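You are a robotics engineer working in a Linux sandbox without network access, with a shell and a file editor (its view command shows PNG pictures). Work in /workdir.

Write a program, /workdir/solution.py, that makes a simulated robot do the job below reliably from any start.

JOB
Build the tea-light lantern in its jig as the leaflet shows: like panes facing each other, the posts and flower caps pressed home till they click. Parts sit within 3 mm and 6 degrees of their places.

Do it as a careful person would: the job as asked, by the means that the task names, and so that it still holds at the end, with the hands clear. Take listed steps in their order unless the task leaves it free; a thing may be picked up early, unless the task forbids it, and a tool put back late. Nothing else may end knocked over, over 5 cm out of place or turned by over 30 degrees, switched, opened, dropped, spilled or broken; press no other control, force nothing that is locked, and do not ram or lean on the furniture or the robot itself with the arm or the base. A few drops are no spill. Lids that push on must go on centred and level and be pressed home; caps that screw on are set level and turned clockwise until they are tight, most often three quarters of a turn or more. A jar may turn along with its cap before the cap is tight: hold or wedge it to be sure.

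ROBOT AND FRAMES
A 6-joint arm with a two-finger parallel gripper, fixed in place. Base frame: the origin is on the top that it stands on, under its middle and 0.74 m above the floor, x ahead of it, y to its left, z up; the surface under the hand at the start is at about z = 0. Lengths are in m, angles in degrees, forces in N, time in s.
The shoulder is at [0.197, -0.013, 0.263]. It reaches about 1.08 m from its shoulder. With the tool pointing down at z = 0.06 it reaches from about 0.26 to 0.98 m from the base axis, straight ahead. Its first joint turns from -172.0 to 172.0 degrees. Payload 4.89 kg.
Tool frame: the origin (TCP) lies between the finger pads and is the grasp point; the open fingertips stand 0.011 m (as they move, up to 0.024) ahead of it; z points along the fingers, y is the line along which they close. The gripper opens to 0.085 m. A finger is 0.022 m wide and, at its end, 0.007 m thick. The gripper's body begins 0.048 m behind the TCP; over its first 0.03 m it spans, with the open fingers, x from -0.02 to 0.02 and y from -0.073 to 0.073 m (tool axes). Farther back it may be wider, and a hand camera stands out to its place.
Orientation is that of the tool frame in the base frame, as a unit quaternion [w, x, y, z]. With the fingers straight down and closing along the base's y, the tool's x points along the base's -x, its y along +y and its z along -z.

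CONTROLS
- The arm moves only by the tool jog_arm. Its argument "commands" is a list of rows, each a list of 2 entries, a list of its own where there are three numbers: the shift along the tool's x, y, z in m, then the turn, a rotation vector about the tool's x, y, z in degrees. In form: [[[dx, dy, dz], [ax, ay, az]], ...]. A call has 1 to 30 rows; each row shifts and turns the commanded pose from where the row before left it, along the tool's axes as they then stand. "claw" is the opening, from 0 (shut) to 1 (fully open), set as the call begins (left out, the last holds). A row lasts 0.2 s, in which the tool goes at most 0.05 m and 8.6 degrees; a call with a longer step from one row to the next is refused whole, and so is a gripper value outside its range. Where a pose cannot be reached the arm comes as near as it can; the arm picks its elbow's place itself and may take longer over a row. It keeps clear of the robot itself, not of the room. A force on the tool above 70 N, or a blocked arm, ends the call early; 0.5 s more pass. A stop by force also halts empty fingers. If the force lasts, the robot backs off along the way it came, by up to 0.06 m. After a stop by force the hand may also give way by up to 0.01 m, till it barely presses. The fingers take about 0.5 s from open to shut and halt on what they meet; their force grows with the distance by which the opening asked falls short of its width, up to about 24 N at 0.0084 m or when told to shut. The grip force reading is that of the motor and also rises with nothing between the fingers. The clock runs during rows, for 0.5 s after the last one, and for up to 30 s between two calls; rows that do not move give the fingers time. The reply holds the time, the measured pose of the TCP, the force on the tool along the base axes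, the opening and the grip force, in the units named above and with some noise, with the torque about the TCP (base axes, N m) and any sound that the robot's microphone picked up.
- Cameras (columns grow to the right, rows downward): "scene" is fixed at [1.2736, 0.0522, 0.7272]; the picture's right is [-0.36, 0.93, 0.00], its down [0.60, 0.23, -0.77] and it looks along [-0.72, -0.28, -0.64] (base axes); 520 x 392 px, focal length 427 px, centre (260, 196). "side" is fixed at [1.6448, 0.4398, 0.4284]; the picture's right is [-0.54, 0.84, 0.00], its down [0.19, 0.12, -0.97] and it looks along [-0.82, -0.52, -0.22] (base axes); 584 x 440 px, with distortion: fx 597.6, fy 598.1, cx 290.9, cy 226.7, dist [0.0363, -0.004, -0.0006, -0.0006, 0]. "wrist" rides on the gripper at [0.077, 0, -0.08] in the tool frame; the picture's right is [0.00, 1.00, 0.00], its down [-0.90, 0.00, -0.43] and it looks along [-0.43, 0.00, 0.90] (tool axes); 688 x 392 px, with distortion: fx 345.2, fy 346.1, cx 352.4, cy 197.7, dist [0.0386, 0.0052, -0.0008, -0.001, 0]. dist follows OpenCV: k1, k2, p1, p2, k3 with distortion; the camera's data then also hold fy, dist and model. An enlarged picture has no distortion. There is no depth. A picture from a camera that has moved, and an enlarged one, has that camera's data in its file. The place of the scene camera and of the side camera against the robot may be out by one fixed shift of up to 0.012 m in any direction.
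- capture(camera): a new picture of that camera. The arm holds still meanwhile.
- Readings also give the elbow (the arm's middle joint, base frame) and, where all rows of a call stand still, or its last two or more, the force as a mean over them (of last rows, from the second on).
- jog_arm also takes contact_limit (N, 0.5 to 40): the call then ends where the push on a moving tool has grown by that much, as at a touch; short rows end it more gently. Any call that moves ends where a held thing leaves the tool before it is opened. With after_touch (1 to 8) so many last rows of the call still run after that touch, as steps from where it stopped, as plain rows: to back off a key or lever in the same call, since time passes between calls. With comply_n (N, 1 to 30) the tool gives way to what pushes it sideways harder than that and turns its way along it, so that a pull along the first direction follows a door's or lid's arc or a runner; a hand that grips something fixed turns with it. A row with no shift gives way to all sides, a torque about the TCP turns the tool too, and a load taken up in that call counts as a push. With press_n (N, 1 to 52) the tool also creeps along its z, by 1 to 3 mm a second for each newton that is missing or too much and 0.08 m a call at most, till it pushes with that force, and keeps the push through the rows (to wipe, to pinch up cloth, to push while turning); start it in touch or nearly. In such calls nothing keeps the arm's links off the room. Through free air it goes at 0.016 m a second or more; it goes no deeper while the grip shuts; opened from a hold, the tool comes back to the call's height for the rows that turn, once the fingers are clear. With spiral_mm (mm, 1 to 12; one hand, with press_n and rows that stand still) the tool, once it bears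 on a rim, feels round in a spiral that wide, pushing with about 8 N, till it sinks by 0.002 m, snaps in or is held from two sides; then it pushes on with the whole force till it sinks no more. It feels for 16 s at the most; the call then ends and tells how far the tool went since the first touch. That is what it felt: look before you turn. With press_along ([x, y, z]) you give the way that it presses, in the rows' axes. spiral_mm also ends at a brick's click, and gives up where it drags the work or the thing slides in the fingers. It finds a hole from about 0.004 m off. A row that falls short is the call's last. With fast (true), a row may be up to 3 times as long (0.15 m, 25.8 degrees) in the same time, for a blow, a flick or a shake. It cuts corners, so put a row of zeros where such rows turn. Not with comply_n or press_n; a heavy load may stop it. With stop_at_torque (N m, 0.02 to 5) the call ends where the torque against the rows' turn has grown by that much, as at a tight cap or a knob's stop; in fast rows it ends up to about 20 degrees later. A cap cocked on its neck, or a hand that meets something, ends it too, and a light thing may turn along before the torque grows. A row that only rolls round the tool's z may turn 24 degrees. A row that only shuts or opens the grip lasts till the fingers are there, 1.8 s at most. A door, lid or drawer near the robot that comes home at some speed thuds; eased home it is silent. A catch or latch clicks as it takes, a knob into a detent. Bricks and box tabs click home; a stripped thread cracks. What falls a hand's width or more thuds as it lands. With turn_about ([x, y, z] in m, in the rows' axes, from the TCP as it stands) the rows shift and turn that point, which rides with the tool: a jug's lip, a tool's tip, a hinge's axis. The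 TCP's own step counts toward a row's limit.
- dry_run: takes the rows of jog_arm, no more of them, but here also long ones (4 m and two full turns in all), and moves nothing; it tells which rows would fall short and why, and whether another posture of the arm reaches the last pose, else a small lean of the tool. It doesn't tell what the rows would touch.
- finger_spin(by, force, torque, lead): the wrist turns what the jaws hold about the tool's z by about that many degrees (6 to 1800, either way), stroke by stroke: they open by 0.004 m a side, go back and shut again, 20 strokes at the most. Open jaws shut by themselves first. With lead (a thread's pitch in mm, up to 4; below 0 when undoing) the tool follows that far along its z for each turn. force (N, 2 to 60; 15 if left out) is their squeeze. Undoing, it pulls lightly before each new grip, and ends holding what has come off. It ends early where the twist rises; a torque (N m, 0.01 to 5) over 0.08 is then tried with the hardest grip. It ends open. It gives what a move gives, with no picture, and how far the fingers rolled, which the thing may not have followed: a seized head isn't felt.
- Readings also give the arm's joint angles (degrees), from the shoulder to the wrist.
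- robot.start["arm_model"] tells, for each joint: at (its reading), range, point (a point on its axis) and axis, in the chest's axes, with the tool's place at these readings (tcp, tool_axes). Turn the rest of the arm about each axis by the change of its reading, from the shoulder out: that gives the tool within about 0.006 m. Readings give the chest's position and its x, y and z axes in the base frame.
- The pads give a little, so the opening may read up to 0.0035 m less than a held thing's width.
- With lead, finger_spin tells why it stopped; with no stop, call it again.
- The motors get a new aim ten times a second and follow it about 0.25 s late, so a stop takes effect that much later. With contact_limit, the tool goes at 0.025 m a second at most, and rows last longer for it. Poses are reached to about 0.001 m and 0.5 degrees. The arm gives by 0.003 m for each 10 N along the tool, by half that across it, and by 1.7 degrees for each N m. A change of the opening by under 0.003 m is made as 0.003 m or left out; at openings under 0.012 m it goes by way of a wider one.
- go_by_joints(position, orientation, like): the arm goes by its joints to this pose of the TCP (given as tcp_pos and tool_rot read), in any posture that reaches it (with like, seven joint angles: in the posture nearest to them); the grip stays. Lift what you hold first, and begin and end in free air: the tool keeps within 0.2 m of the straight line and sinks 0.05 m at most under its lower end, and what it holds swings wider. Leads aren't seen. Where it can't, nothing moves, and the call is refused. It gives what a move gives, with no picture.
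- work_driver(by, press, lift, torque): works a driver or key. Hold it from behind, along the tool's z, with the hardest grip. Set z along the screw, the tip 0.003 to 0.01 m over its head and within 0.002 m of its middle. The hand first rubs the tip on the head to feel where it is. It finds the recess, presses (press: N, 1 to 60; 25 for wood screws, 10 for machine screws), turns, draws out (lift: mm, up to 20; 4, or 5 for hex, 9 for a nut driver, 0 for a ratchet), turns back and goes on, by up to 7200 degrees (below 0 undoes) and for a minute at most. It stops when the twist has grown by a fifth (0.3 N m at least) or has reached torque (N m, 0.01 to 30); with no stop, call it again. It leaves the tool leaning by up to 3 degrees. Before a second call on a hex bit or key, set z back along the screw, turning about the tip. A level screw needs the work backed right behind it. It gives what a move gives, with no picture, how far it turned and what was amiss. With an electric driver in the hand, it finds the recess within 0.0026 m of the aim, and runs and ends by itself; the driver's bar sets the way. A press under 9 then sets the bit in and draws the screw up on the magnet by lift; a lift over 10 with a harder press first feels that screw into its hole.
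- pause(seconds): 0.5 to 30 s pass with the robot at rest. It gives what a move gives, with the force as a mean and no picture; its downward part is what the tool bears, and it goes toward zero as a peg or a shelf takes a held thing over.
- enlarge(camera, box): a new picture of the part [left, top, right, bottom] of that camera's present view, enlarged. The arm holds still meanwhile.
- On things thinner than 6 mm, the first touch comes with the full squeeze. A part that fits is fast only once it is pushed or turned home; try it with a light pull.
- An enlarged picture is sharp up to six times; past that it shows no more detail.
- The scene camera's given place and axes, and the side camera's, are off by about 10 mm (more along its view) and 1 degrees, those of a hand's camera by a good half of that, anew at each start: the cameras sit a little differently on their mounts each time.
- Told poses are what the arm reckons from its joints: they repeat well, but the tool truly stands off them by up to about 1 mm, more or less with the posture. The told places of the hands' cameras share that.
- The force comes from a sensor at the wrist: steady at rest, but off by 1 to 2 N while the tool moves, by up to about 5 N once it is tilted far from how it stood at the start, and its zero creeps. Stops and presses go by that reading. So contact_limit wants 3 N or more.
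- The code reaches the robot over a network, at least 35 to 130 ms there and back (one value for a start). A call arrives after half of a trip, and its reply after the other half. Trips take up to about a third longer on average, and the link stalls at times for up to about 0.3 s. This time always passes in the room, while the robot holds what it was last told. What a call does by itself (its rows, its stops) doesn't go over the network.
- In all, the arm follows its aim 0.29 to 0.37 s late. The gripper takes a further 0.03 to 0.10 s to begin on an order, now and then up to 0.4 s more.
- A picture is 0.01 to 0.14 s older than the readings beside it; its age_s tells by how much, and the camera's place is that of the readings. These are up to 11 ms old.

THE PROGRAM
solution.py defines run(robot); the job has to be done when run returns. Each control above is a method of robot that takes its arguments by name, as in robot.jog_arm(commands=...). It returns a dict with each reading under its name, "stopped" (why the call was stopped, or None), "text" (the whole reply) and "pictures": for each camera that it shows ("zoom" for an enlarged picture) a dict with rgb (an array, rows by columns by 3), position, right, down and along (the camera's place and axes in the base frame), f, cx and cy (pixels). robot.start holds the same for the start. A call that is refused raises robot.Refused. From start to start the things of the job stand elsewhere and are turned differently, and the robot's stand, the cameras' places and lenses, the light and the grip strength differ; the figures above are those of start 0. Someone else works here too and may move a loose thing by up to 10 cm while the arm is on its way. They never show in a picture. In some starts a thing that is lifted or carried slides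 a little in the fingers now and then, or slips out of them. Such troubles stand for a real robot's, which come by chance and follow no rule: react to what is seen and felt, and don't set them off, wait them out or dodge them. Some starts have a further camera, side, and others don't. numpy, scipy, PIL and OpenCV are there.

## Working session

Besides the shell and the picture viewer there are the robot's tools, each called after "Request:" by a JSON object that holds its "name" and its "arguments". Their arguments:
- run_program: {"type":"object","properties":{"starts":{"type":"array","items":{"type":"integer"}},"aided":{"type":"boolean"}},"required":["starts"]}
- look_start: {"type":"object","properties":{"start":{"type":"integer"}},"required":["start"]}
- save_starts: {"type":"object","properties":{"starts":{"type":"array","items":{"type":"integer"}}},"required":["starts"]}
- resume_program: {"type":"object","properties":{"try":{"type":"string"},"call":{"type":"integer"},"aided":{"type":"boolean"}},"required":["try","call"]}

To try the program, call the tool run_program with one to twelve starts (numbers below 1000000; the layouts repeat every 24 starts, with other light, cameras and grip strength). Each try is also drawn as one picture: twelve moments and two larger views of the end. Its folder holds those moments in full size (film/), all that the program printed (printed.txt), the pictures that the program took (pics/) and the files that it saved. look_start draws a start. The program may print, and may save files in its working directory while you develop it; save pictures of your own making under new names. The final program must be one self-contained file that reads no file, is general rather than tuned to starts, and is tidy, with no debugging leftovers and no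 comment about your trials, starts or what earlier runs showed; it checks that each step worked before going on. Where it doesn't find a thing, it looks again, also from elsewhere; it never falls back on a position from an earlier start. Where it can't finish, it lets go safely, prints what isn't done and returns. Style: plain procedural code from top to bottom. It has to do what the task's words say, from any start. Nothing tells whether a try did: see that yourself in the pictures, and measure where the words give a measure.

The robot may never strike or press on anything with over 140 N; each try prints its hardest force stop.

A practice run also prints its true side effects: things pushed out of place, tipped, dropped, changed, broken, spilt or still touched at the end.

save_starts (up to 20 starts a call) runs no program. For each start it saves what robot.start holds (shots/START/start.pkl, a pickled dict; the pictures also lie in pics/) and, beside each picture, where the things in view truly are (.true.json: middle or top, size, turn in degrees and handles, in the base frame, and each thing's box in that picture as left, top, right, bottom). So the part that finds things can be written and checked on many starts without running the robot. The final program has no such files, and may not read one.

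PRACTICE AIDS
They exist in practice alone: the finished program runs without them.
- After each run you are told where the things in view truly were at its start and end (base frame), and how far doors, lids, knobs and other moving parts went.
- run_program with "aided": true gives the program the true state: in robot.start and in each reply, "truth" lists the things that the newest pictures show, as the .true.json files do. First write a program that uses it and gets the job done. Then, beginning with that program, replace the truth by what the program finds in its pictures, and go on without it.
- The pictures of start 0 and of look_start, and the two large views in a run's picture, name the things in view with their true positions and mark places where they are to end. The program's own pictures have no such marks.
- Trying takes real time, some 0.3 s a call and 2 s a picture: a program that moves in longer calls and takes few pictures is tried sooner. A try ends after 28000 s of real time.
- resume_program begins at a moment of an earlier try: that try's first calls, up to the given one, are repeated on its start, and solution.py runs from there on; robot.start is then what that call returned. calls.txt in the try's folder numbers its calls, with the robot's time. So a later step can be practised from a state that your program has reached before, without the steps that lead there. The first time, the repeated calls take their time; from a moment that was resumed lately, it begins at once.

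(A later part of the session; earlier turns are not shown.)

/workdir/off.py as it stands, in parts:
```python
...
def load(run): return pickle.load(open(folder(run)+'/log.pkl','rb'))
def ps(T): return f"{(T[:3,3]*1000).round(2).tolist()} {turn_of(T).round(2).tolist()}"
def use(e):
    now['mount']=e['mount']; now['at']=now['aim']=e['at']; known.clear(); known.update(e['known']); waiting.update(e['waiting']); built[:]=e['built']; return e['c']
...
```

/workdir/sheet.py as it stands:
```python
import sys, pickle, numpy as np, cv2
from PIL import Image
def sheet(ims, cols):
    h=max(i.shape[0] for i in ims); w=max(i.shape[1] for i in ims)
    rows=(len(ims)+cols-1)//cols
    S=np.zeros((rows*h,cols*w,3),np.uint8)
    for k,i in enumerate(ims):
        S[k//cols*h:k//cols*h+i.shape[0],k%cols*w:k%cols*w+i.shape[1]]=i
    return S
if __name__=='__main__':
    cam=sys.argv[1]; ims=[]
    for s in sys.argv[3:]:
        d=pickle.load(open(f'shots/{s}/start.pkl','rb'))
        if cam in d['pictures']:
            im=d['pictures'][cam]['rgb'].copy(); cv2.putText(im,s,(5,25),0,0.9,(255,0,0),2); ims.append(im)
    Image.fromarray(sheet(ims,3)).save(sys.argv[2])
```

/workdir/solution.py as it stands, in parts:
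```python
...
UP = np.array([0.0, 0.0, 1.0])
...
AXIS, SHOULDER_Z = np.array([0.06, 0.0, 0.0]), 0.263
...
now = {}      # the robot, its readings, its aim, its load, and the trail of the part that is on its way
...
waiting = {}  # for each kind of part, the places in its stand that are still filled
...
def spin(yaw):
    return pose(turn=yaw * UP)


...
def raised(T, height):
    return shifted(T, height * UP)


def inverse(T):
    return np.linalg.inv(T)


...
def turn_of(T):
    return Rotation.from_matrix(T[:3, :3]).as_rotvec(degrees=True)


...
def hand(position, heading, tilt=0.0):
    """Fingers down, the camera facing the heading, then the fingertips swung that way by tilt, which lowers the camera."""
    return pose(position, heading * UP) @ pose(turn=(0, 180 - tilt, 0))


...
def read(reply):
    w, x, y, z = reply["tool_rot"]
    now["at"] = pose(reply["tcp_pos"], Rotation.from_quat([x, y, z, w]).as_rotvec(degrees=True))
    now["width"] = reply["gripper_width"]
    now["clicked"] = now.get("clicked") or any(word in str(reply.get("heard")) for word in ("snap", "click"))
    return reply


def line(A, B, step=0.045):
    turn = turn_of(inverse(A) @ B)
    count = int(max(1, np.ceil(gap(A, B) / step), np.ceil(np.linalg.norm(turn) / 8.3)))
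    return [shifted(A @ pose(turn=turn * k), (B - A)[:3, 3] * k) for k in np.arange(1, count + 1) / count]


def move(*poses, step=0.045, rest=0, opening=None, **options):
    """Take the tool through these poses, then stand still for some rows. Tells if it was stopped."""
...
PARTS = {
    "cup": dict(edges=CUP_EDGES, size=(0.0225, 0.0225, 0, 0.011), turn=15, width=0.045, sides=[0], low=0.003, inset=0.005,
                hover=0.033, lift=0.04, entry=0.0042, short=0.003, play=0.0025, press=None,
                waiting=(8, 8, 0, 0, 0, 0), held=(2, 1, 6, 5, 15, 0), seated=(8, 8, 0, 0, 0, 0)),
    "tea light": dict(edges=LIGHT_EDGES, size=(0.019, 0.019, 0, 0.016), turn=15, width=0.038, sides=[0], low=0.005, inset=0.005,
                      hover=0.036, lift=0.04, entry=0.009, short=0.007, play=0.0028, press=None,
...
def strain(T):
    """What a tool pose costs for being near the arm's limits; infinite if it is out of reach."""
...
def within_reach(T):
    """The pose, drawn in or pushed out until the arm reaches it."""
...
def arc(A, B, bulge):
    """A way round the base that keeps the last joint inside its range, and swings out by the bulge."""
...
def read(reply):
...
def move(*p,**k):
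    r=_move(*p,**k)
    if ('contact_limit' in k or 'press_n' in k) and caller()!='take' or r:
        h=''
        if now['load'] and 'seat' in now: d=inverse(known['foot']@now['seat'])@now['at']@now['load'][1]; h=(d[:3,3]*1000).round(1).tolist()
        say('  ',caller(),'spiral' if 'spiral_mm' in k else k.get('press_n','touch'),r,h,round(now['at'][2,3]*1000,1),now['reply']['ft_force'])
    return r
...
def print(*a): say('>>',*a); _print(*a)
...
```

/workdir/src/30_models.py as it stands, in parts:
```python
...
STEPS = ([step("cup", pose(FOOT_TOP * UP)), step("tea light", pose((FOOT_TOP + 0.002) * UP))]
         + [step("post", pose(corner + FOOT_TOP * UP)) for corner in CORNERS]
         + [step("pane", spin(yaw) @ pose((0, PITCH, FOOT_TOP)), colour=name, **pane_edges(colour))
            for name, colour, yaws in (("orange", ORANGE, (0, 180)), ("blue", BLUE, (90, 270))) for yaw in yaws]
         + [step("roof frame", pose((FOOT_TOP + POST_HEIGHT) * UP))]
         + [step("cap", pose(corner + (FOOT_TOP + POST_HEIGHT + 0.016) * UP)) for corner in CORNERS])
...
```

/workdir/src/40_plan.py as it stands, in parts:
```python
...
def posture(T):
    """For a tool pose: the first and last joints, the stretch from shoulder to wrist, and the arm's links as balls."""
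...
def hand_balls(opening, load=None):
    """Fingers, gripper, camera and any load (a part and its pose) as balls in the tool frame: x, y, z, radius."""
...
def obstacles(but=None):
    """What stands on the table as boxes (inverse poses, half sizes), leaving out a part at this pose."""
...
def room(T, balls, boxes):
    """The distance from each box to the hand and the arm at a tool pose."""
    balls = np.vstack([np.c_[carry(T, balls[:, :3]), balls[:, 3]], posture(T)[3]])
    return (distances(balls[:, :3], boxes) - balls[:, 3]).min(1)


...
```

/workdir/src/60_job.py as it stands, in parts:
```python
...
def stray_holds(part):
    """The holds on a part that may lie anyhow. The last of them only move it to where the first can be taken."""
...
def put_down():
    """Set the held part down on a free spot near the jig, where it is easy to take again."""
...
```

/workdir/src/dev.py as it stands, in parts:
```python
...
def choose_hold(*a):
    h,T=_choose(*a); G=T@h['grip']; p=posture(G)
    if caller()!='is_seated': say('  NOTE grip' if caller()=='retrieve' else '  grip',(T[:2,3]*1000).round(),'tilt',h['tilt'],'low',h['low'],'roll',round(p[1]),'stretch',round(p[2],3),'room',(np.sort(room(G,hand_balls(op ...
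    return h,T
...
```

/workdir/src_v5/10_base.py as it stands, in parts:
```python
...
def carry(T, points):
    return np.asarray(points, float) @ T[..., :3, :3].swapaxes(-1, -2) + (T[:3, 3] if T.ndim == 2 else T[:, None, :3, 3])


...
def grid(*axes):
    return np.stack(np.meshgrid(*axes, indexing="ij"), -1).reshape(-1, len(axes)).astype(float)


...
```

```bash
cd /workdir && for s in 83 86 87; do echo == $s; sed -n '/ cup $/,$p' runs/040_start$s/out.txt | grep -v "look \|measure_l" | cut -c1-170 | head -48; done
```

```text
== 83
   41 cup 
   45   grip [ 539. -423.] tilt -65.0 low 0.001 roll -20 stretch 0.766 room [ 3.  6. 11.]
   50   #13 approach [-0.3, -0.4, 0.0] [0.0, 0.0, 0.0] 0.90 | true-est [0.2, -0.0, 0.5] t0
   64    put_down touch False [212.3, 179.2, 17.9] 45.8 [1.2, 0.6, 2.6]
   67 >> The cup: DEV flip.
   73   #14 is_seated [-0.5, -0.9, 0.0] [0.0, 0.0, 0.0] 0.15 
   85   NOTE #17 stray 3 views [692.0, -94.0] 0.77 [690.0, -88.0, 5.0] t 177 | true-est [-0.7, -0.3, -1.1] t180
  100   NOTE #20 stray 3 views [690.0, -88.0] 0.44 [689.0, -88.0, 6.0] t 180 | true-est [0.9, 0.1, -0.4] t180
  100   NOTE grip [689. -88.] tilt -65.0 low 0.001 roll -112 stretch 0.524 room [  3. 111. 135.]
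  105   ! ['out of reach, approached as far as the arm can']
  106 >> The cup: the arm did not get where it was sent.
  132   #25 is_seated [-1.0, -0.8, 0.0] [0.0, 0.0, -0.0] 0.15 
  144   NOTE #28 stray 3 views [689.0, -88.0] 0.79 [690.0, -87.0, 5.0] t 178 | true-est [0.5, -0.0, -1.2] t180
  158   NOTE #31 stray 3 views [690.0, -87.0] 0.89 [689.0, -88.0, 6.0] t 180 | true-est [0.8, 0.1, -0.5] t180
  158   NOTE grip [689. -88.] tilt -65.0 low 0.001 roll -23 stretch 0.744 room [ 3. 86. 95.]
  171 >> The cup: it has to be put down and taken anew.
  179    put_down touch False [203.8, 183.8, 12.1] 45.5 [0.9, 0.6, 2.0]
  187   #32 is_seated [-0.8, -1.1, 0.0] [0.0, 0.0, -0.0] 0.16 
  200   NOTE #35 stray 3 views [692.0, -94.0] 0.54 [685.0, -93.0, 6.0] t 3 | true-est [-0.4, 0.4, -0.5] t0
  214   NOTE #38 stray 3 views [685.0, -93.0] 0.81 [685.0, -93.0, 5.0] t 0 | true-est [-0.6, -0.5, 0.6] t0
  214   NOTE grip [685. -93.] tilt 0.0 low 0.003 roll 123 stretch 0.517 room [  5. 120. 122.]
  219   #39 approach [-0.2, 0.2, -0.0] [-0.0, -0.0, -0.0] 0.80 | true-est [-0.1, -0.9, 0.6] t0
  233    set_in touch True [0.0, -0.2, 1.7] 53.3 [0.6, -1.4, 0.6]
  237   #42 is_seated [0.2, 0.3, 0.0] [0.0, 0.0, 0.0] 0.66 
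  237 tea light 
  241   grip [ 713. -453.] tilt -65.0 low 0.001 roll -119 stretch 0.672 room [ 3.  4. 16.]
  248   ! ['out of reach, approached as far as the arm can']
  249   ! ['out of reach, approached as far as the arm can']
  250 >> The tea light: the arm did not get where it was sent.
  252   ! None stopped in row 3: the force on the tool passed its limit at  [0.7526, -0.5158, 0.0762]
  252    travel touch True  76.2 [24.0, -44.8, 4.7]
  254   ! ['out of reach, approached as far as the arm can']
  254 >> The tea light: the arm did not get where it was sent.
  254   ! None stopped in row 2: the force on the tool passed its limit at  [0.7559, -0.5219, 0.0643]
  254   ! ['out of reach, approached as far as the arm can']
  254    travel touch True  64.3 [14.0, -3.4, 9.4]
  255   ! ['out of reach, approached as far as the arm can']
  255 >> The tea light: the arm did not get where it was sent.
  256   ! ['out of reach, approached as far as the arm can']
  257   ! ['out of reach, approached as far as the arm can']
  257 >> The tea light: the arm did not get where it was sent.
  257 >> Stopped, as the tea light could not be set in. Not done: tea light, post, post, post, post, pane, pane, pane, pane, roof frame, cap, cap, cap, cap.
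  259   ! ['out of reach, approached as far as the arm can']
cpu 26
== 86
   46 cup 
   50   grip [ 111. -449.] tilt -65.0 low 0.001 roll 1 stretch 0.619 room [ 3. 38. 44.]
   54   #13 approach [1.1, -0.2, 0.0] [0.0, 0.0, 0.0] 0.79 | true-est [0.0, 0.2, 0.5] t0
   69    put_down touch False [-272.6, -90.3, 17.6] 45.5 [1.5, -0.3, -0.6]
   71 >> The cup: DEV flip.
   78   #14 is_seated [-1.2, 1.9, 0.0] [0.0, 0.0, 0.0] 0.15 
   88   NOTE #17 stray 3 views [24.0, -619.0] 0.80 [21.0, -610.0, 6.0] t 178 | true-est [-0.0, -0.4, -0.2] t180
  106   NOTE #20 stray 3 views [21.0, -610.0] 0.89 [21.0, -610.0, 6.0] t 180 | true-est [0.2, -0.2, -0.1] t180
  106   NOTE grip [  21. -610.] tilt -65.0 low 0.001 roll 14 stretch 0.714 room [  4.  69. 100.]
  120 >> The cup: it has to be put down and taken anew.
  127    put_down touch False [-267.9, -82.6, 12.8] 46.1 [1.4, 0.1, -0.8]
  136   #21 is_seated [-0.9, -0.9, 0.0] [0.0, 0.0, 0.0] 0.14 
  146   NOTE #24 stray 3 views [24.0, -620.0] 0.55 [25.0, -618.0, 6.0] t 4 | true-est [-0.0, 0.6, 0.3] t0
  161   NOTE #27 stray 3 views [25.0, -618.0] 0.85 [25.0, -618.0, 6.0] t 0 | true-est [0.7, 0.2, 0.3] t0
  161   NOTE grip [  25. -618.] tilt 10.0 low 0.003 roll 109 stretch 0.526 room [ 6. 30. 72.]
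  166   #28 approach [0.0, 0.0, 0.0] [0.0, -0.0, -0.0] 0.00 | true-est [-43.3, 33.1, 0.5] t0
  166 >> The cup: it is not where it was seen.
  174   #29 is_seated [-1.0, -1.1, 0.0] [0.0, 0.0, 0.0] 0.15 
  184   NOTE #32 stray 3 views [25.0, -618.0] 0.47 [45.0, -669.0, 6.0] t 2 | true-est [0.2, -0.2, 0.1] t0
  198   NOTE #35 stray 3 views [45.0, -669.0] 0.76 [45.0, -669.0, 5.0] t 0 | true-est [-0.1, -0.1, 0.6] t0
  198   NOTE grip [  45. -669.] tilt 0.0 low 0.003 roll 138 stretch 0.557 room [ 5. 37. 54.]
  204   #36 approach [-0.3, -0.1, 0.0] [-0.0, 0.0, -0.0] 0.86 | true-est [0.2, 0.1, 0.6] t0
  218    set_in touch True [0.0, -0.2, 0.6] 52.8 [0.6, 0.6, 1.1]
  222   #39 is_seated [-0.3, 0.2, 0.0] [0.0, 0.0, -0.0] 0.66 
  222 tea light 
  226   grip [ 165. -619.] tilt -65.0 low 0.001 roll 21 stretch 0.678 room [ 3.  9. 31.]
  231   #41 approach [0.1, 0.5, 0.0] [0.0, 0.0, 0.0] 1.00 | true-est [0.0, 0.7, -0.0] t0
  246    put_down touch False [-272.9, -90.8, 15.4] 45.7 [1.3, 0.3, -0.1]
  248 >> The tea light: DEV flip.
  255   #42 is_seated [-2.6, 1.5, 0.0] [0.0, 0.0, -0.0] 0.25 
  265   NOTE #45 stray 3 views [24.0, -620.0] 0.80 [23.0, -617.0, 7.0] t 177 | true-est [0.3, -0.6, -0.8] t180
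  279   NOTE #48 stray 3 views [23.0, -617.0] 0.72 [23.0, -618.0, 8.0] t 177 | true-est [-0.5, -0.2, 0.3] t180
  279   NOTE grip [  23. -619.] tilt -65.0 low 0.001 roll -67 stretch 0.577 room [ 2. 34. 37.]
  296 >> The tea light: it has to be put down and taken anew.
  296 >> The tea light: the arm has no free way.
  296 >> The tea light: the arm has no free way.
  296 >> The tea light: the arm has no free way.
  296 >> The tea light: the arm has no free way.
  296 >> Stopped, as the tea light could not be set in. Not done: tea light, post, post, post, post, pane, pane, pane, pane, roof frame, cap, cap, cap, cap.
  304    run touch True [-262.7, -68.5, -12.9] 20.7 [-0.8, 0.7, 0.9]
cpu 37
== 87
   43 cup 
   46   grip [ 722. -216.] tilt -65.0 low 0.001 roll -34 stretch 0.754 room [ 3. 31. 50.]
   51   #13 approach [-0.2, -0.3, 0.0] [0.0, 0.0, 0.0] 0.91 | true-est [-0.3, -0.2, 0.5] t0
   65    put_down touch False [257.7, 135.1, 17.4] 45.2 [1.6, -2.2, -3.7]
   68 >> The cup: DEV flip.
   74   #14 is_seated [-0.4, -1.1, 0.0] [0.0, 0.0, 0.0] 0.15 
   86   NOTE #17 stray 3 views [784.0, -150.0] 0.79 [786.0, -151.0, 5.0] t 178 | true-est [-0.3, 0.1, -1.0] t180
  101   NOTE #20 stray 3 views [786.0, -151.0] 0.89 [786.0, -151.0, 5.0] t 180 | true-est [0.1, 0.0, -0.7] t180
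  101   NOTE grip [ 786. -151.] tilt -65.0 low 0.001 roll 98 stretch 0.554 room [ 3. 22. 26.]
  114 >> The cup: it has to be put down and taken anew.
  122    put_down touch False [70.7, 246.9, 12.0] 45.4 [-0.4, -1.6, -1.4]
  132   #21 is_seated [-0.0, 0.8, 0.0] [0.0, 0.0, 0.0] 0.16 
  144   NOTE #24 stray 3 views [621.0, -24.0] 0.68 [622.0, -18.0, 6.0] t 2 | true-est [0.6, 0.5, 0.1] t0
  158   NOTE #27 stray 3 views [622.0, -18.0] 0.83 [622.0, -19.0, 6.0] t 0 | true-est [0.4, 0.3, 0.1] t0
  158   NOTE grip [622. -18.] tilt 0.0 low 0.003 roll 132 stretch 0.446 room [  6. 126. 142.]
  163   #28 approach [-0.2, 0.4, -0.0] [-0.0, 0.0, -0.0] 0.82 | true-est [0.3, 0.1, 0.1] t0
  177    set_in touch True [0.7, 0.0, 1.4] 53.2 [0.1, -0.6, 2.1]
  181   #31 is_seated [-0.7, -0.1, 0.0] [0.0, 0.0, 0.0] 0.64 
  181 tea light 
  184   grip [ 476. -148.] tilt -65.0 low 0.001 roll -33 stretch 0.504 room [ 3. 19. 31.]
  193   #33 approach [0.1, -0.3, 0.0] [0.0, 0.0, 0.0] 1.00 | true-est [-0.1, -0.2, 0.0] t0
  208    put_down touch False [258.8, 134.6, 14.5] 44.8 [1.2, -2.6, -3.9]
  210 >> The tea light: DEV flip.
  217   #34 is_seated [-2.5, -1.2, 0.0] [0.0, 0.0, 0.0] 0.23 
  233   NOTE #37 stray 3 views [784.0, -149.0] 0.82 [780.0, -150.0, 7.0] t 179 | true-est [0.2, -0.5, -1.5] t180
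  246   NOTE #40 stray 3 views [780.0, -150.0] 0.78 [780.0, -151.0, 7.0] t 179 | true-est [0.3, 0.3, -1.2] t180
  246   NOTE grip [ 780. -151.] tilt -65.0 low 0.001 roll -119 stretch 0.613 room [  2.  90. 100.]
  251   ! ['out of reach, approached as far as the arm can']
  252 >> The tea light: the arm did not get where it was sent.
  277   #45 is_seated [-2.3, 0.3, 0.0] [0.0, 0.0, 0.0] 0.25 
  289   NOTE #48 stray 3 views [780.0, -151.0] 0.84 [780.0, -151.0, 7.0] t 178 | true-est [0.3, -0.2, -1.0] t180
  303   NOTE #51 stray 3 views [780.0, -151.0] 0.82 [780.0, -151.0, 7.0] t 179 | true-est [-0.3, 0.2, -1.2] t180
  303   NOTE grip [ 780. -151.] tilt -65.0 low 0.001 roll 83 stretch 0.565 room [ 1. 23. 34.]
  315 >> The tea light: it has to be put down and taken anew.
  322    put_down touch False [190.5, 179.2, 7.6] 45.8 [1.0, -0.7, 0.9]
  332   #52 is_seated [-2.9, 1.0, 0.0] [0.0, 0.0, 0.0] 0.27 
  345   NOTE #55 stray 3 views [739.0, -94.0] 0.96 [736.0, -92.0, 8.0] t 1 | true-est [-0.0, -0.3, -0.1] t0
  359   NOTE #58 stray 3 views [736.0, -92.0] 0.94 [736.0, -92.0, 8.0] t 1 | true-est [0.1, -0.5, -0.3] t0
  359   NOTE grip [736. -92.] tilt 0.0 low 0.005 roll 138 stretch 0.571 room [  7. 117. 138.]
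  364   #59 approach [0.0, 0.0, 0.0] [0.0, -0.0, -0.0] 0.00 | true-est [-22.6, -95.1, 1.7] t0
  364 >> The tea light: it is not where it was seen.
  371   #60 is_seated [-2.6, 1.0, 0.0] [0.0, 0.0, 0.0] 0.27 
  384   NOTE #63 stray 3 views [736.0, -92.0] 0.95 [718.0, 4.0, 9.0] t 1 | true-est [0.7, -0.4, -0.5] t0
  399   NOTE #66 stray 3 views [718.0, 4.0] 0.94 [719.0, 4.0, 8.0] t 0 | true-est [0.4, -0.1, -0.3] t0
  399   NOTE grip [719.   4.] tilt 0.0 low 0.005 roll 91 stretch 0.544 room [  7. 195. 205.]
  403   #67 approach [0.1, 0.0, 0.0] [-0.0, 0.0, -0.0] 1.00 | true-est [-0.4, 0.3, -0.3] t0
  418    set_in touch True [0.5, 0.3, 4.5] 61.0 [1.2, -0.9, 1.9]
  426   #70 is_seated [0.6, -0.4, 0.0] [0.0, 0.0, 0.0] 1.00 
```

View /workdir/runs/040_start83/film.png

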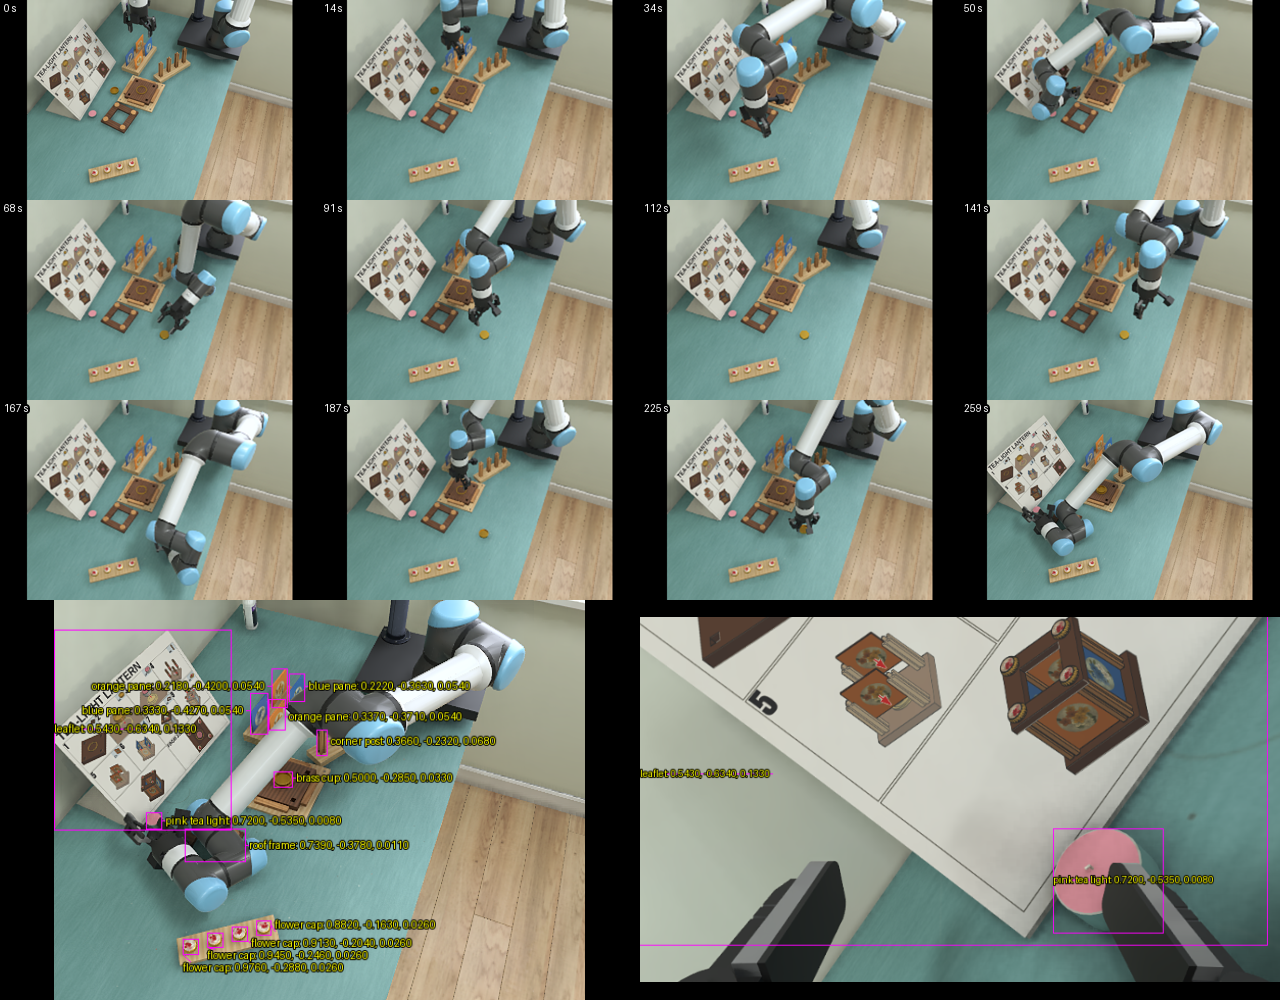

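```bash
cd /workdir && cat src/[0-9]*.py > solution.py && cat >> solution.py <<'EOF'
import pickle
def run(robot):
    now.update(robot=robot,load=None,mount=np.eye(4)); read(robot.start); now['aim']=now['at']
    waiting.update({kind: np.zeros((0,3)) for kind in PARTS})
    move(*arc(now['at'],raised(now['at'],.06),0)); move(*arc(now['at'],hand((.6,-.2,.4),-20),0),rest=3)
    R=[]; seen=set()
    for r in (.42,.6,.78):
        for tilt in (-65,-50,55):
            for h in range(0,360,15):
                G=hand(AXIS+r*spin(-20)[:3,0]+.04*UP,h,tilt)
                if strain(G)==np.inf: continue
                B=within_reach(raised(G,.15)); way=arc(now['aim'],B,0)+line(B,G); way=way[::-1][::1+len(way)//30][::-1]
                rows=[[(inverse(a)@b)[:3,3].tolist(),turn_of(inverse(a)@b).tolist()] for a,b in zip([now['aim']]+way,way)]
                d=robot.dry_run(commands=rows); R.append((G,r,tilt,h,len(rows),{k:v for k,v in d.items() if k not in('pictures','truth')}))
    pickle.dump(R,open('dry.pkl','wb')); print(R[0][-1])
EOF
```

```text
(no output)
```

Request:
{"name": "run_program", "arguments": {"starts": [83], "aided": true}}

```text
start 83: the program ran to its end; ended at 22 s after 180 calls; force stops 0; side effects: none; picture: runs/041_start83/film.png
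truly, at the start (base frame, m): brass cup middle [0.539, -0.423, 0.006], turned 175.0 degrees; pink tea light middle [0.712, -0.452, 0.008], turned -11.0 degrees; orange pane middle [0.337, -0.371, 0.054], turned 176.0 degrees; blue pane middle [0.222, -0.363, 0.054], turned 176.0 degrees; orange pane middle [0.218, -0.42, 0.054], turned 176.0 degrees; blue pane middle [0.333, -0.427, 0.054], turned 176.0 degrees; roof frame middle [0.677, -0.323, 0.011], turned 83.0 degrees; corner post middle [0.366, -0.232, 0.068], turned 151.0 degrees; corner post middle [0.318, -0.205, 0.068], turned 151.0 degrees; corner post middle [0.27, -0.178, 0.068], turned 151.0 degrees; corner post middle [0.222, -0.151, 0.068], turned 151.0 degrees; flower cap middle [0.882, -0.163, 0.026], turned -143.0 degrees; flower cap middle [0.913, -0.204, 0.026], turned -93.0 degrees; flower cap middle [0.945, -0.246, 0.026], turned -43.0 degrees; flower cap middle [0.976, -0.288, 0.026], turned 7.0 degrees; lantern foot middle [0.5, -0.285, 0.02], turned 180.0 degrees
truly, at the end (base frame, m): brass cup middle [0.539, -0.423, 0.006], turned 175.0 degrees; pink tea light middle [0.712, -0.452, 0.008], turned -11.0 degrees; orange pane middle [0.337, -0.371, 0.054], turned 176.0 degrees; blue pane middle [0.222, -0.363, 0.054], turned 176.0 degrees; orange pane middle [0.218, -0.42, 0.054], turned 176.0 degrees; blue pane middle [0.333, -0.427, 0.054], turned 176.0 degrees; roof frame middle [0.677, -0.323, 0.011], turned 83.0 degrees; corner post middle [0.366, -0.232, 0.068], turned 151.0 degrees; corner post middle [0.318, -0.205, 0.068], turned 151.0 degrees; corner post middle [0.27, -0.178, 0.068], turned 151.0 degrees; corner post middle [0.222, -0.151, 0.068], turned 151.0 degrees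; flower cap middle [0.882, -0.163, 0.026], turned -143.0 degrees; flower cap middle [0.913, -0.204, 0.026], turned -93.0 degrees; flower cap middle [0.945, -0.246, 0.026], turned -43.0 degrees; flower cap middle [0.976, -0.288, 0.026], turned 7.0 degrees; lantern foot middle [0.5, -0.285, 0.02], turned 180.0 degrees
{'stopped': None, 'text': 'every row is in reach', 'every row is in reach': ''}
```

```bash
cd /workdir && python3 - <<'EOF'
from off import *
R=pickle.load(open('runs/041_start83/dry.pkl','rb'))
def feats(T):
    sw,roll,st,B=posture(T); left=spin(sw)[:3,1]; link=(B[0,:3]-B[1,:3])/.1; out=spin(sw)[:3,0]
    cam=carry(T,[.078,0,-.093]); fa=B[2:11,:3]
    return f"roll {roll:4.0f} st {st:.2f} z.left {T[:3,2]@left:5.2f} pitch {np.degrees(np.arctan2(link[2],link@out)):4.0f} cam-forearm {np.linalg.norm(fa-cam,axis=1).min():.3f}"
n=0
for G,r,tilt,h,k,d in R:
    if d['text']!='every row is in reach':
        print(r,tilt,h,k,feats(G),d['text'][:330 if n<3 else 120]); n+=1
    elif G[:3,2]@spin(posture(G)[0])[:3,1]<-.7: print('   ok',r,tilt,h,feats(G))
EOF
```

```text
   ok 0.42 -65 45 roll  -34 st 0.47 z.left -0.77 pitch  -49 cam-forearm 0.072
   ok 0.42 -65 60 roll  -49 st 0.41 z.left -0.85 pitch  -36 cam-forearm 0.061
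   ok 0.42 -65 75 roll  -75 st 0.35 z.left -0.90 pitch  -14 cam-forearm 0.086
0.42 -65 90 21 roll -110 st 0.32 z.left -0.90 pitch   18 cam-forearm 0.116 would fall short: row 16, 17 (row 16: the arm would meet the robot's body; short by 0.007 m and 3.0 degrees; no clear posture reaches the last pose from here; it does with the tool turned by [0.0, -6.0, 14.0] degrees about the base axes)
   ok 0.42 -65 105 roll -140 st 0.31 z.left -0.81 pitch   44 cam-forearm 0.113
0.42 -65 150 15 roll  171 st 0.24 z.left  0.30 pitch   64 cam-forearm 0.198 would fall short: row 14, 15 (row 14: the arm would meet the robot's body; short by 0.055 m and 0.0 degrees; another posture of the arm reaches the last pose)
0.42 -65 165 28 roll  152 st 0.22 z.left  0.71 pitch   53 cam-forearm 0.267 would fall short: row 25, 26, 27, 28 (row 25: the arm would meet the robot's body; short by 0.026 m and 0.0 degrees; another posture of the arm reaches the last pose)
0.42 -65 180 26 roll  121 st 0.19 z.left  0.88 pitch   28 cam-forearm 0.298 would fall short: row 24, 25, 26 (row 24: the arm would meet the robot's body; short by 0.04 m and 0.0 degrees; no clear
0.42 -65 195 24 roll   85 st 0.18 z.left  0.91 pitch   -5 cam-forearm 0.311 would fall short: row 23, 24 (row 23: the arm would meet the robot's body; short by 0.023 m and 0.0 degrees; no clear po
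   ok 0.42 -50 60 roll  -66 st 0.38 z.left -0.74 pitch  -18 cam-forearm 0.087
   ok 0.42 -50 75 roll  -87 st 0.33 z.left -0.77 pitch   -2 cam-forearm 0.107
   ok 0.42 -50 90 roll -111 st 0.29 z.left -0.74 pitch   16 cam-forearm 0.138
0.42 -50 150 29 roll  169 st 0.19 z.left  0.21 pitch   49 cam-forearm 0.227 would fall short: row 28, 29 (row 28: the arm would meet the robot's body; short by 0.03 m and 0.0 degrees; no clear pos
0.42 -50 165 27 roll  149 st 0.18 z.left  0.53 pitch   41 cam-forearm 0.272 would fall short: row 26, 27 (row 26: the arm would meet the robot's body; short by 0.04 m and 0.0 degrees; no clear pos
0.42 -50 195 24 roll   99 st 0.18 z.left  0.76 pitch    7 cam-forearm 0.320 would fall short: row 24 (row 24: the arm would meet the robot's body; short by 0.011 m and 0.0 degrees; no clear postur
0.42 55 0 12 roll  -57 st 0.17 z.left  0.77 pitch   26 cam-forearm 0.259 would fall short: row 10, 11, 12 (row 10: the arm would meet the robot's body; short by 0.006 m and 0.0 degrees; no clea
0.42 55 15 13 roll  -85 st 0.17 z.left  0.82 pitch    4 cam-forearm 0.275 would fall short: row 13 (row 13: the arm would meet the robot's body; short by 0.031 m and 0.0 degrees; no clear postur
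   ok 0.42 55 225 roll  135 st 0.44 z.left -0.71 pitch  -36 cam-forearm 0.222
   ok 0.42 55 240 roll  119 st 0.39 z.left -0.78 pitch  -23 cam-forearm 0.210
   ok 0.42 55 255 roll   97 st 0.34 z.left -0.82 pitch   -5 cam-forearm 0.193
   ok 0.42 55 270 roll   70 st 0.30 z.left -0.80 pitch   16 cam-forearm 0.175
   ok 0.42 55 285 roll   45 st 0.28 z.left -0.71 pitch   35 cam-forearm 0.165
0.42 55 315 12 roll    7 st 0.23 z.left -0.18 pitch   54 cam-forearm 0.189 would fall short: row 11, 12 (row 11: the arm would meet the robot's body; short by 0.012 m and 0.0 degrees; no clear po
0.42 55 330 11 roll  -10 st 0.21 z.left  0.24 pitch   54 cam-forearm 0.211 would fall short: row 9, 10, 11 (row 9: the arm would meet the robot's body; short by 0.016 m and 0.0 degrees; another p
0.42 55 345 11 roll  -31 st 0.19 z.left  0.59 pitch   45 cam-forearm 0.235 would fall short: row 9, 10, 11 (row 9: the arm would meet the robot's body; short by 0.025 m and 0.0 degrees; another p
   ok 0.6 -65 45 roll  -36 st 0.64 z.left -0.78 pitch  -47 cam-forearm 0.069
   ok 0.6 -65 60 roll  -54 st 0.58 z.left -0.87 pitch  -32 cam-forearm 0.063
   ok 0.6 -65 75 roll  -83 st 0.52 z.left -0.90 pitch   -7 cam-forearm 0.096
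0.6 -65 90 21 roll -117 st 0.48 z.left -0.89 pitch   25 cam-forearm 0.139 would fall short: row 16, 17 (row 16: the arm would meet the robot's body; short by 0.008 m and 5.0 degrees; no clear po
   ok 0.6 -65 105 roll -143 st 0.46 z.left -0.79 pitch   47 cam-forearm 0.161
   ok 0.6 -50 60 roll  -68 st 0.55 z.left -0.74 pitch  -16 cam-forearm 0.088
   ok 0.6 -50 75 roll  -90 st 0.50 z.left -0.77 pitch    0 cam-forearm 0.111
   ok 0.6 -50 90 roll -114 st 0.46 z.left -0.74 pitch   18 cam-forearm 0.142
   ok 0.6 55 225 roll  134 st 0.61 z.left -0.72 pitch  -35 cam-forearm 0.221
   ok 0.6 55 240 roll  116 st 0.56 z.left -0.79 pitch  -21 cam-forearm 0.207
   ok 0.6 55 255 roll   92 st 0.51 z.left -0.82 pitch   -2 cam-forearm 0.190
   ok 0.6 55 270 roll   66 st 0.47 z.left -0.79 pitch   20 cam-forearm 0.173
   ok 0.78 -65 60 roll  -56 st 0.75 z.left -0.87 pitch  -30 cam-forearm 0.065
0.78 -65 75 19 roll  -87 st 0.69 z.left -0.91 pitch   -3 cam-forearm 0.102 would fall short: row 15 (row 15: the arm would meet the robot's body; short by 0.006 m and 2.0 degrees; no clear postur
0.78 -65 90 21 roll -121 st 0.66 z.left -0.88 pitch   28 cam-forearm 0.144 would fall short: row 16, 17 (row 16: the arm would meet the robot's body; short by 0.012 m and 5.0 degrees; no clear po
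   ok 0.78 -65 105 roll -145 st 0.63 z.left -0.78 pitch   48 cam-forearm 0.174
   ok 0.78 -50 60 roll  -70 st 0.73 z.left -0.75 pitch  -15 cam-forearm 0.089
   ok 0.78 -50 75 roll  -92 st 0.68 z.left -0.77 pitch    1 cam-forearm 0.113
   ok 0.78 -50 90 roll -115 st 0.64 z.left -0.73 pitch   19 cam-forearm 0.144
   ok 0.78 55 225 roll  133 st 0.79 z.left -0.72 pitch  -34 cam-forearm 0.220
   ok 0.78 55 240 roll  114 st 0.73 z.left -0.79 pitch  -19 cam-forearm 0.206
   ok 0.78 55 255 roll   90 st 0.68 z.left -0.82 pitch    0 cam-forearm 0.188
   ok 0.78 55 270 roll   64 st 0.64 z.left -0.79 pitch   21 cam-forearm 0.171
```

```bash
cd /workdir && grep -l "out of reach" runs/03[3567]*/out.txt; python3 - <<'EOF'
from off import *
L=load('40s86'); e=L[48]; use(e); part=STEPS[1]; T=e['stray']; now.update(load=None,tried=[],width=.05)
hold,place=choose_hold(stray_holds(part),[T]); G=place@hold['grip']; print(hold['tilt'],ps(G),posture(G)[:3])
now['at']=now['aim']=raised(G,hold['lift']); now['load']=hold,inverse(G)@place; now['width']=.038
g=put_down.__globals__
def tr(goal,opening=None):
    print('goal',ps(goal),posture(goal)[:3]); balls=hand_balls(.038,now['load']); boxes=obstacles()
    print((room(now['aim'],balls,boxes)*1000).round()[:7],(room(goal,balls,boxes)*1000).round()[:7])
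    for height,bulge in grid([.05,.17,.29,.45],[0,.08]):
        A,B=(within_reach(raised(T,max(0,height-(carry(T,balls[:,:3])[:,2]-balls[:,3]).min()))) for T in (now['aim'],goal))
        way=line(now['aim'],A)+arc(A,B,bulge)+line(B,goal); F=np.array([room(T,balls,boxes) for T in way]); k,j=np.unravel_index(F.argmin(),F.shape); print(height,bulge,len(way),k,j,(F.min()*1000).round())
    raise SystemExit
g['travel']=tr; put_down()
EOF
```

```text
-65.0 [36.45, -620.05, 20.91] [-4.01, -115.63, -6.13] (np.float64(-84.81734783291517), np.float64(-66.66794312296336), np.float64(0.5773112796568086))
goal [24.19, -620.18, 60.55] [121.03, 69.88, -63.01] (np.float64(-99.17375559356024), np.float64(12.308022457655461), np.float64(0.39944877460344924))
[ 39. 284. 136. 415. 624. 302.  73.] [ 20.  89.  83. 502. 671. 422.  82.]
0.05 0.0 23 16 2 -11.0
0.05 0.08 23 15 2 -1.0
0.17 0.0 28 17 2 -12.0
0.17 0.08 28 18 2 -4.0
0.29 0.0 34 20 2 -12.0
0.29 0.08 34 21 2 -5.0
0.45 0.0 41 23 2 -10.0
0.45 0.08 41 24 2 -5.0
```

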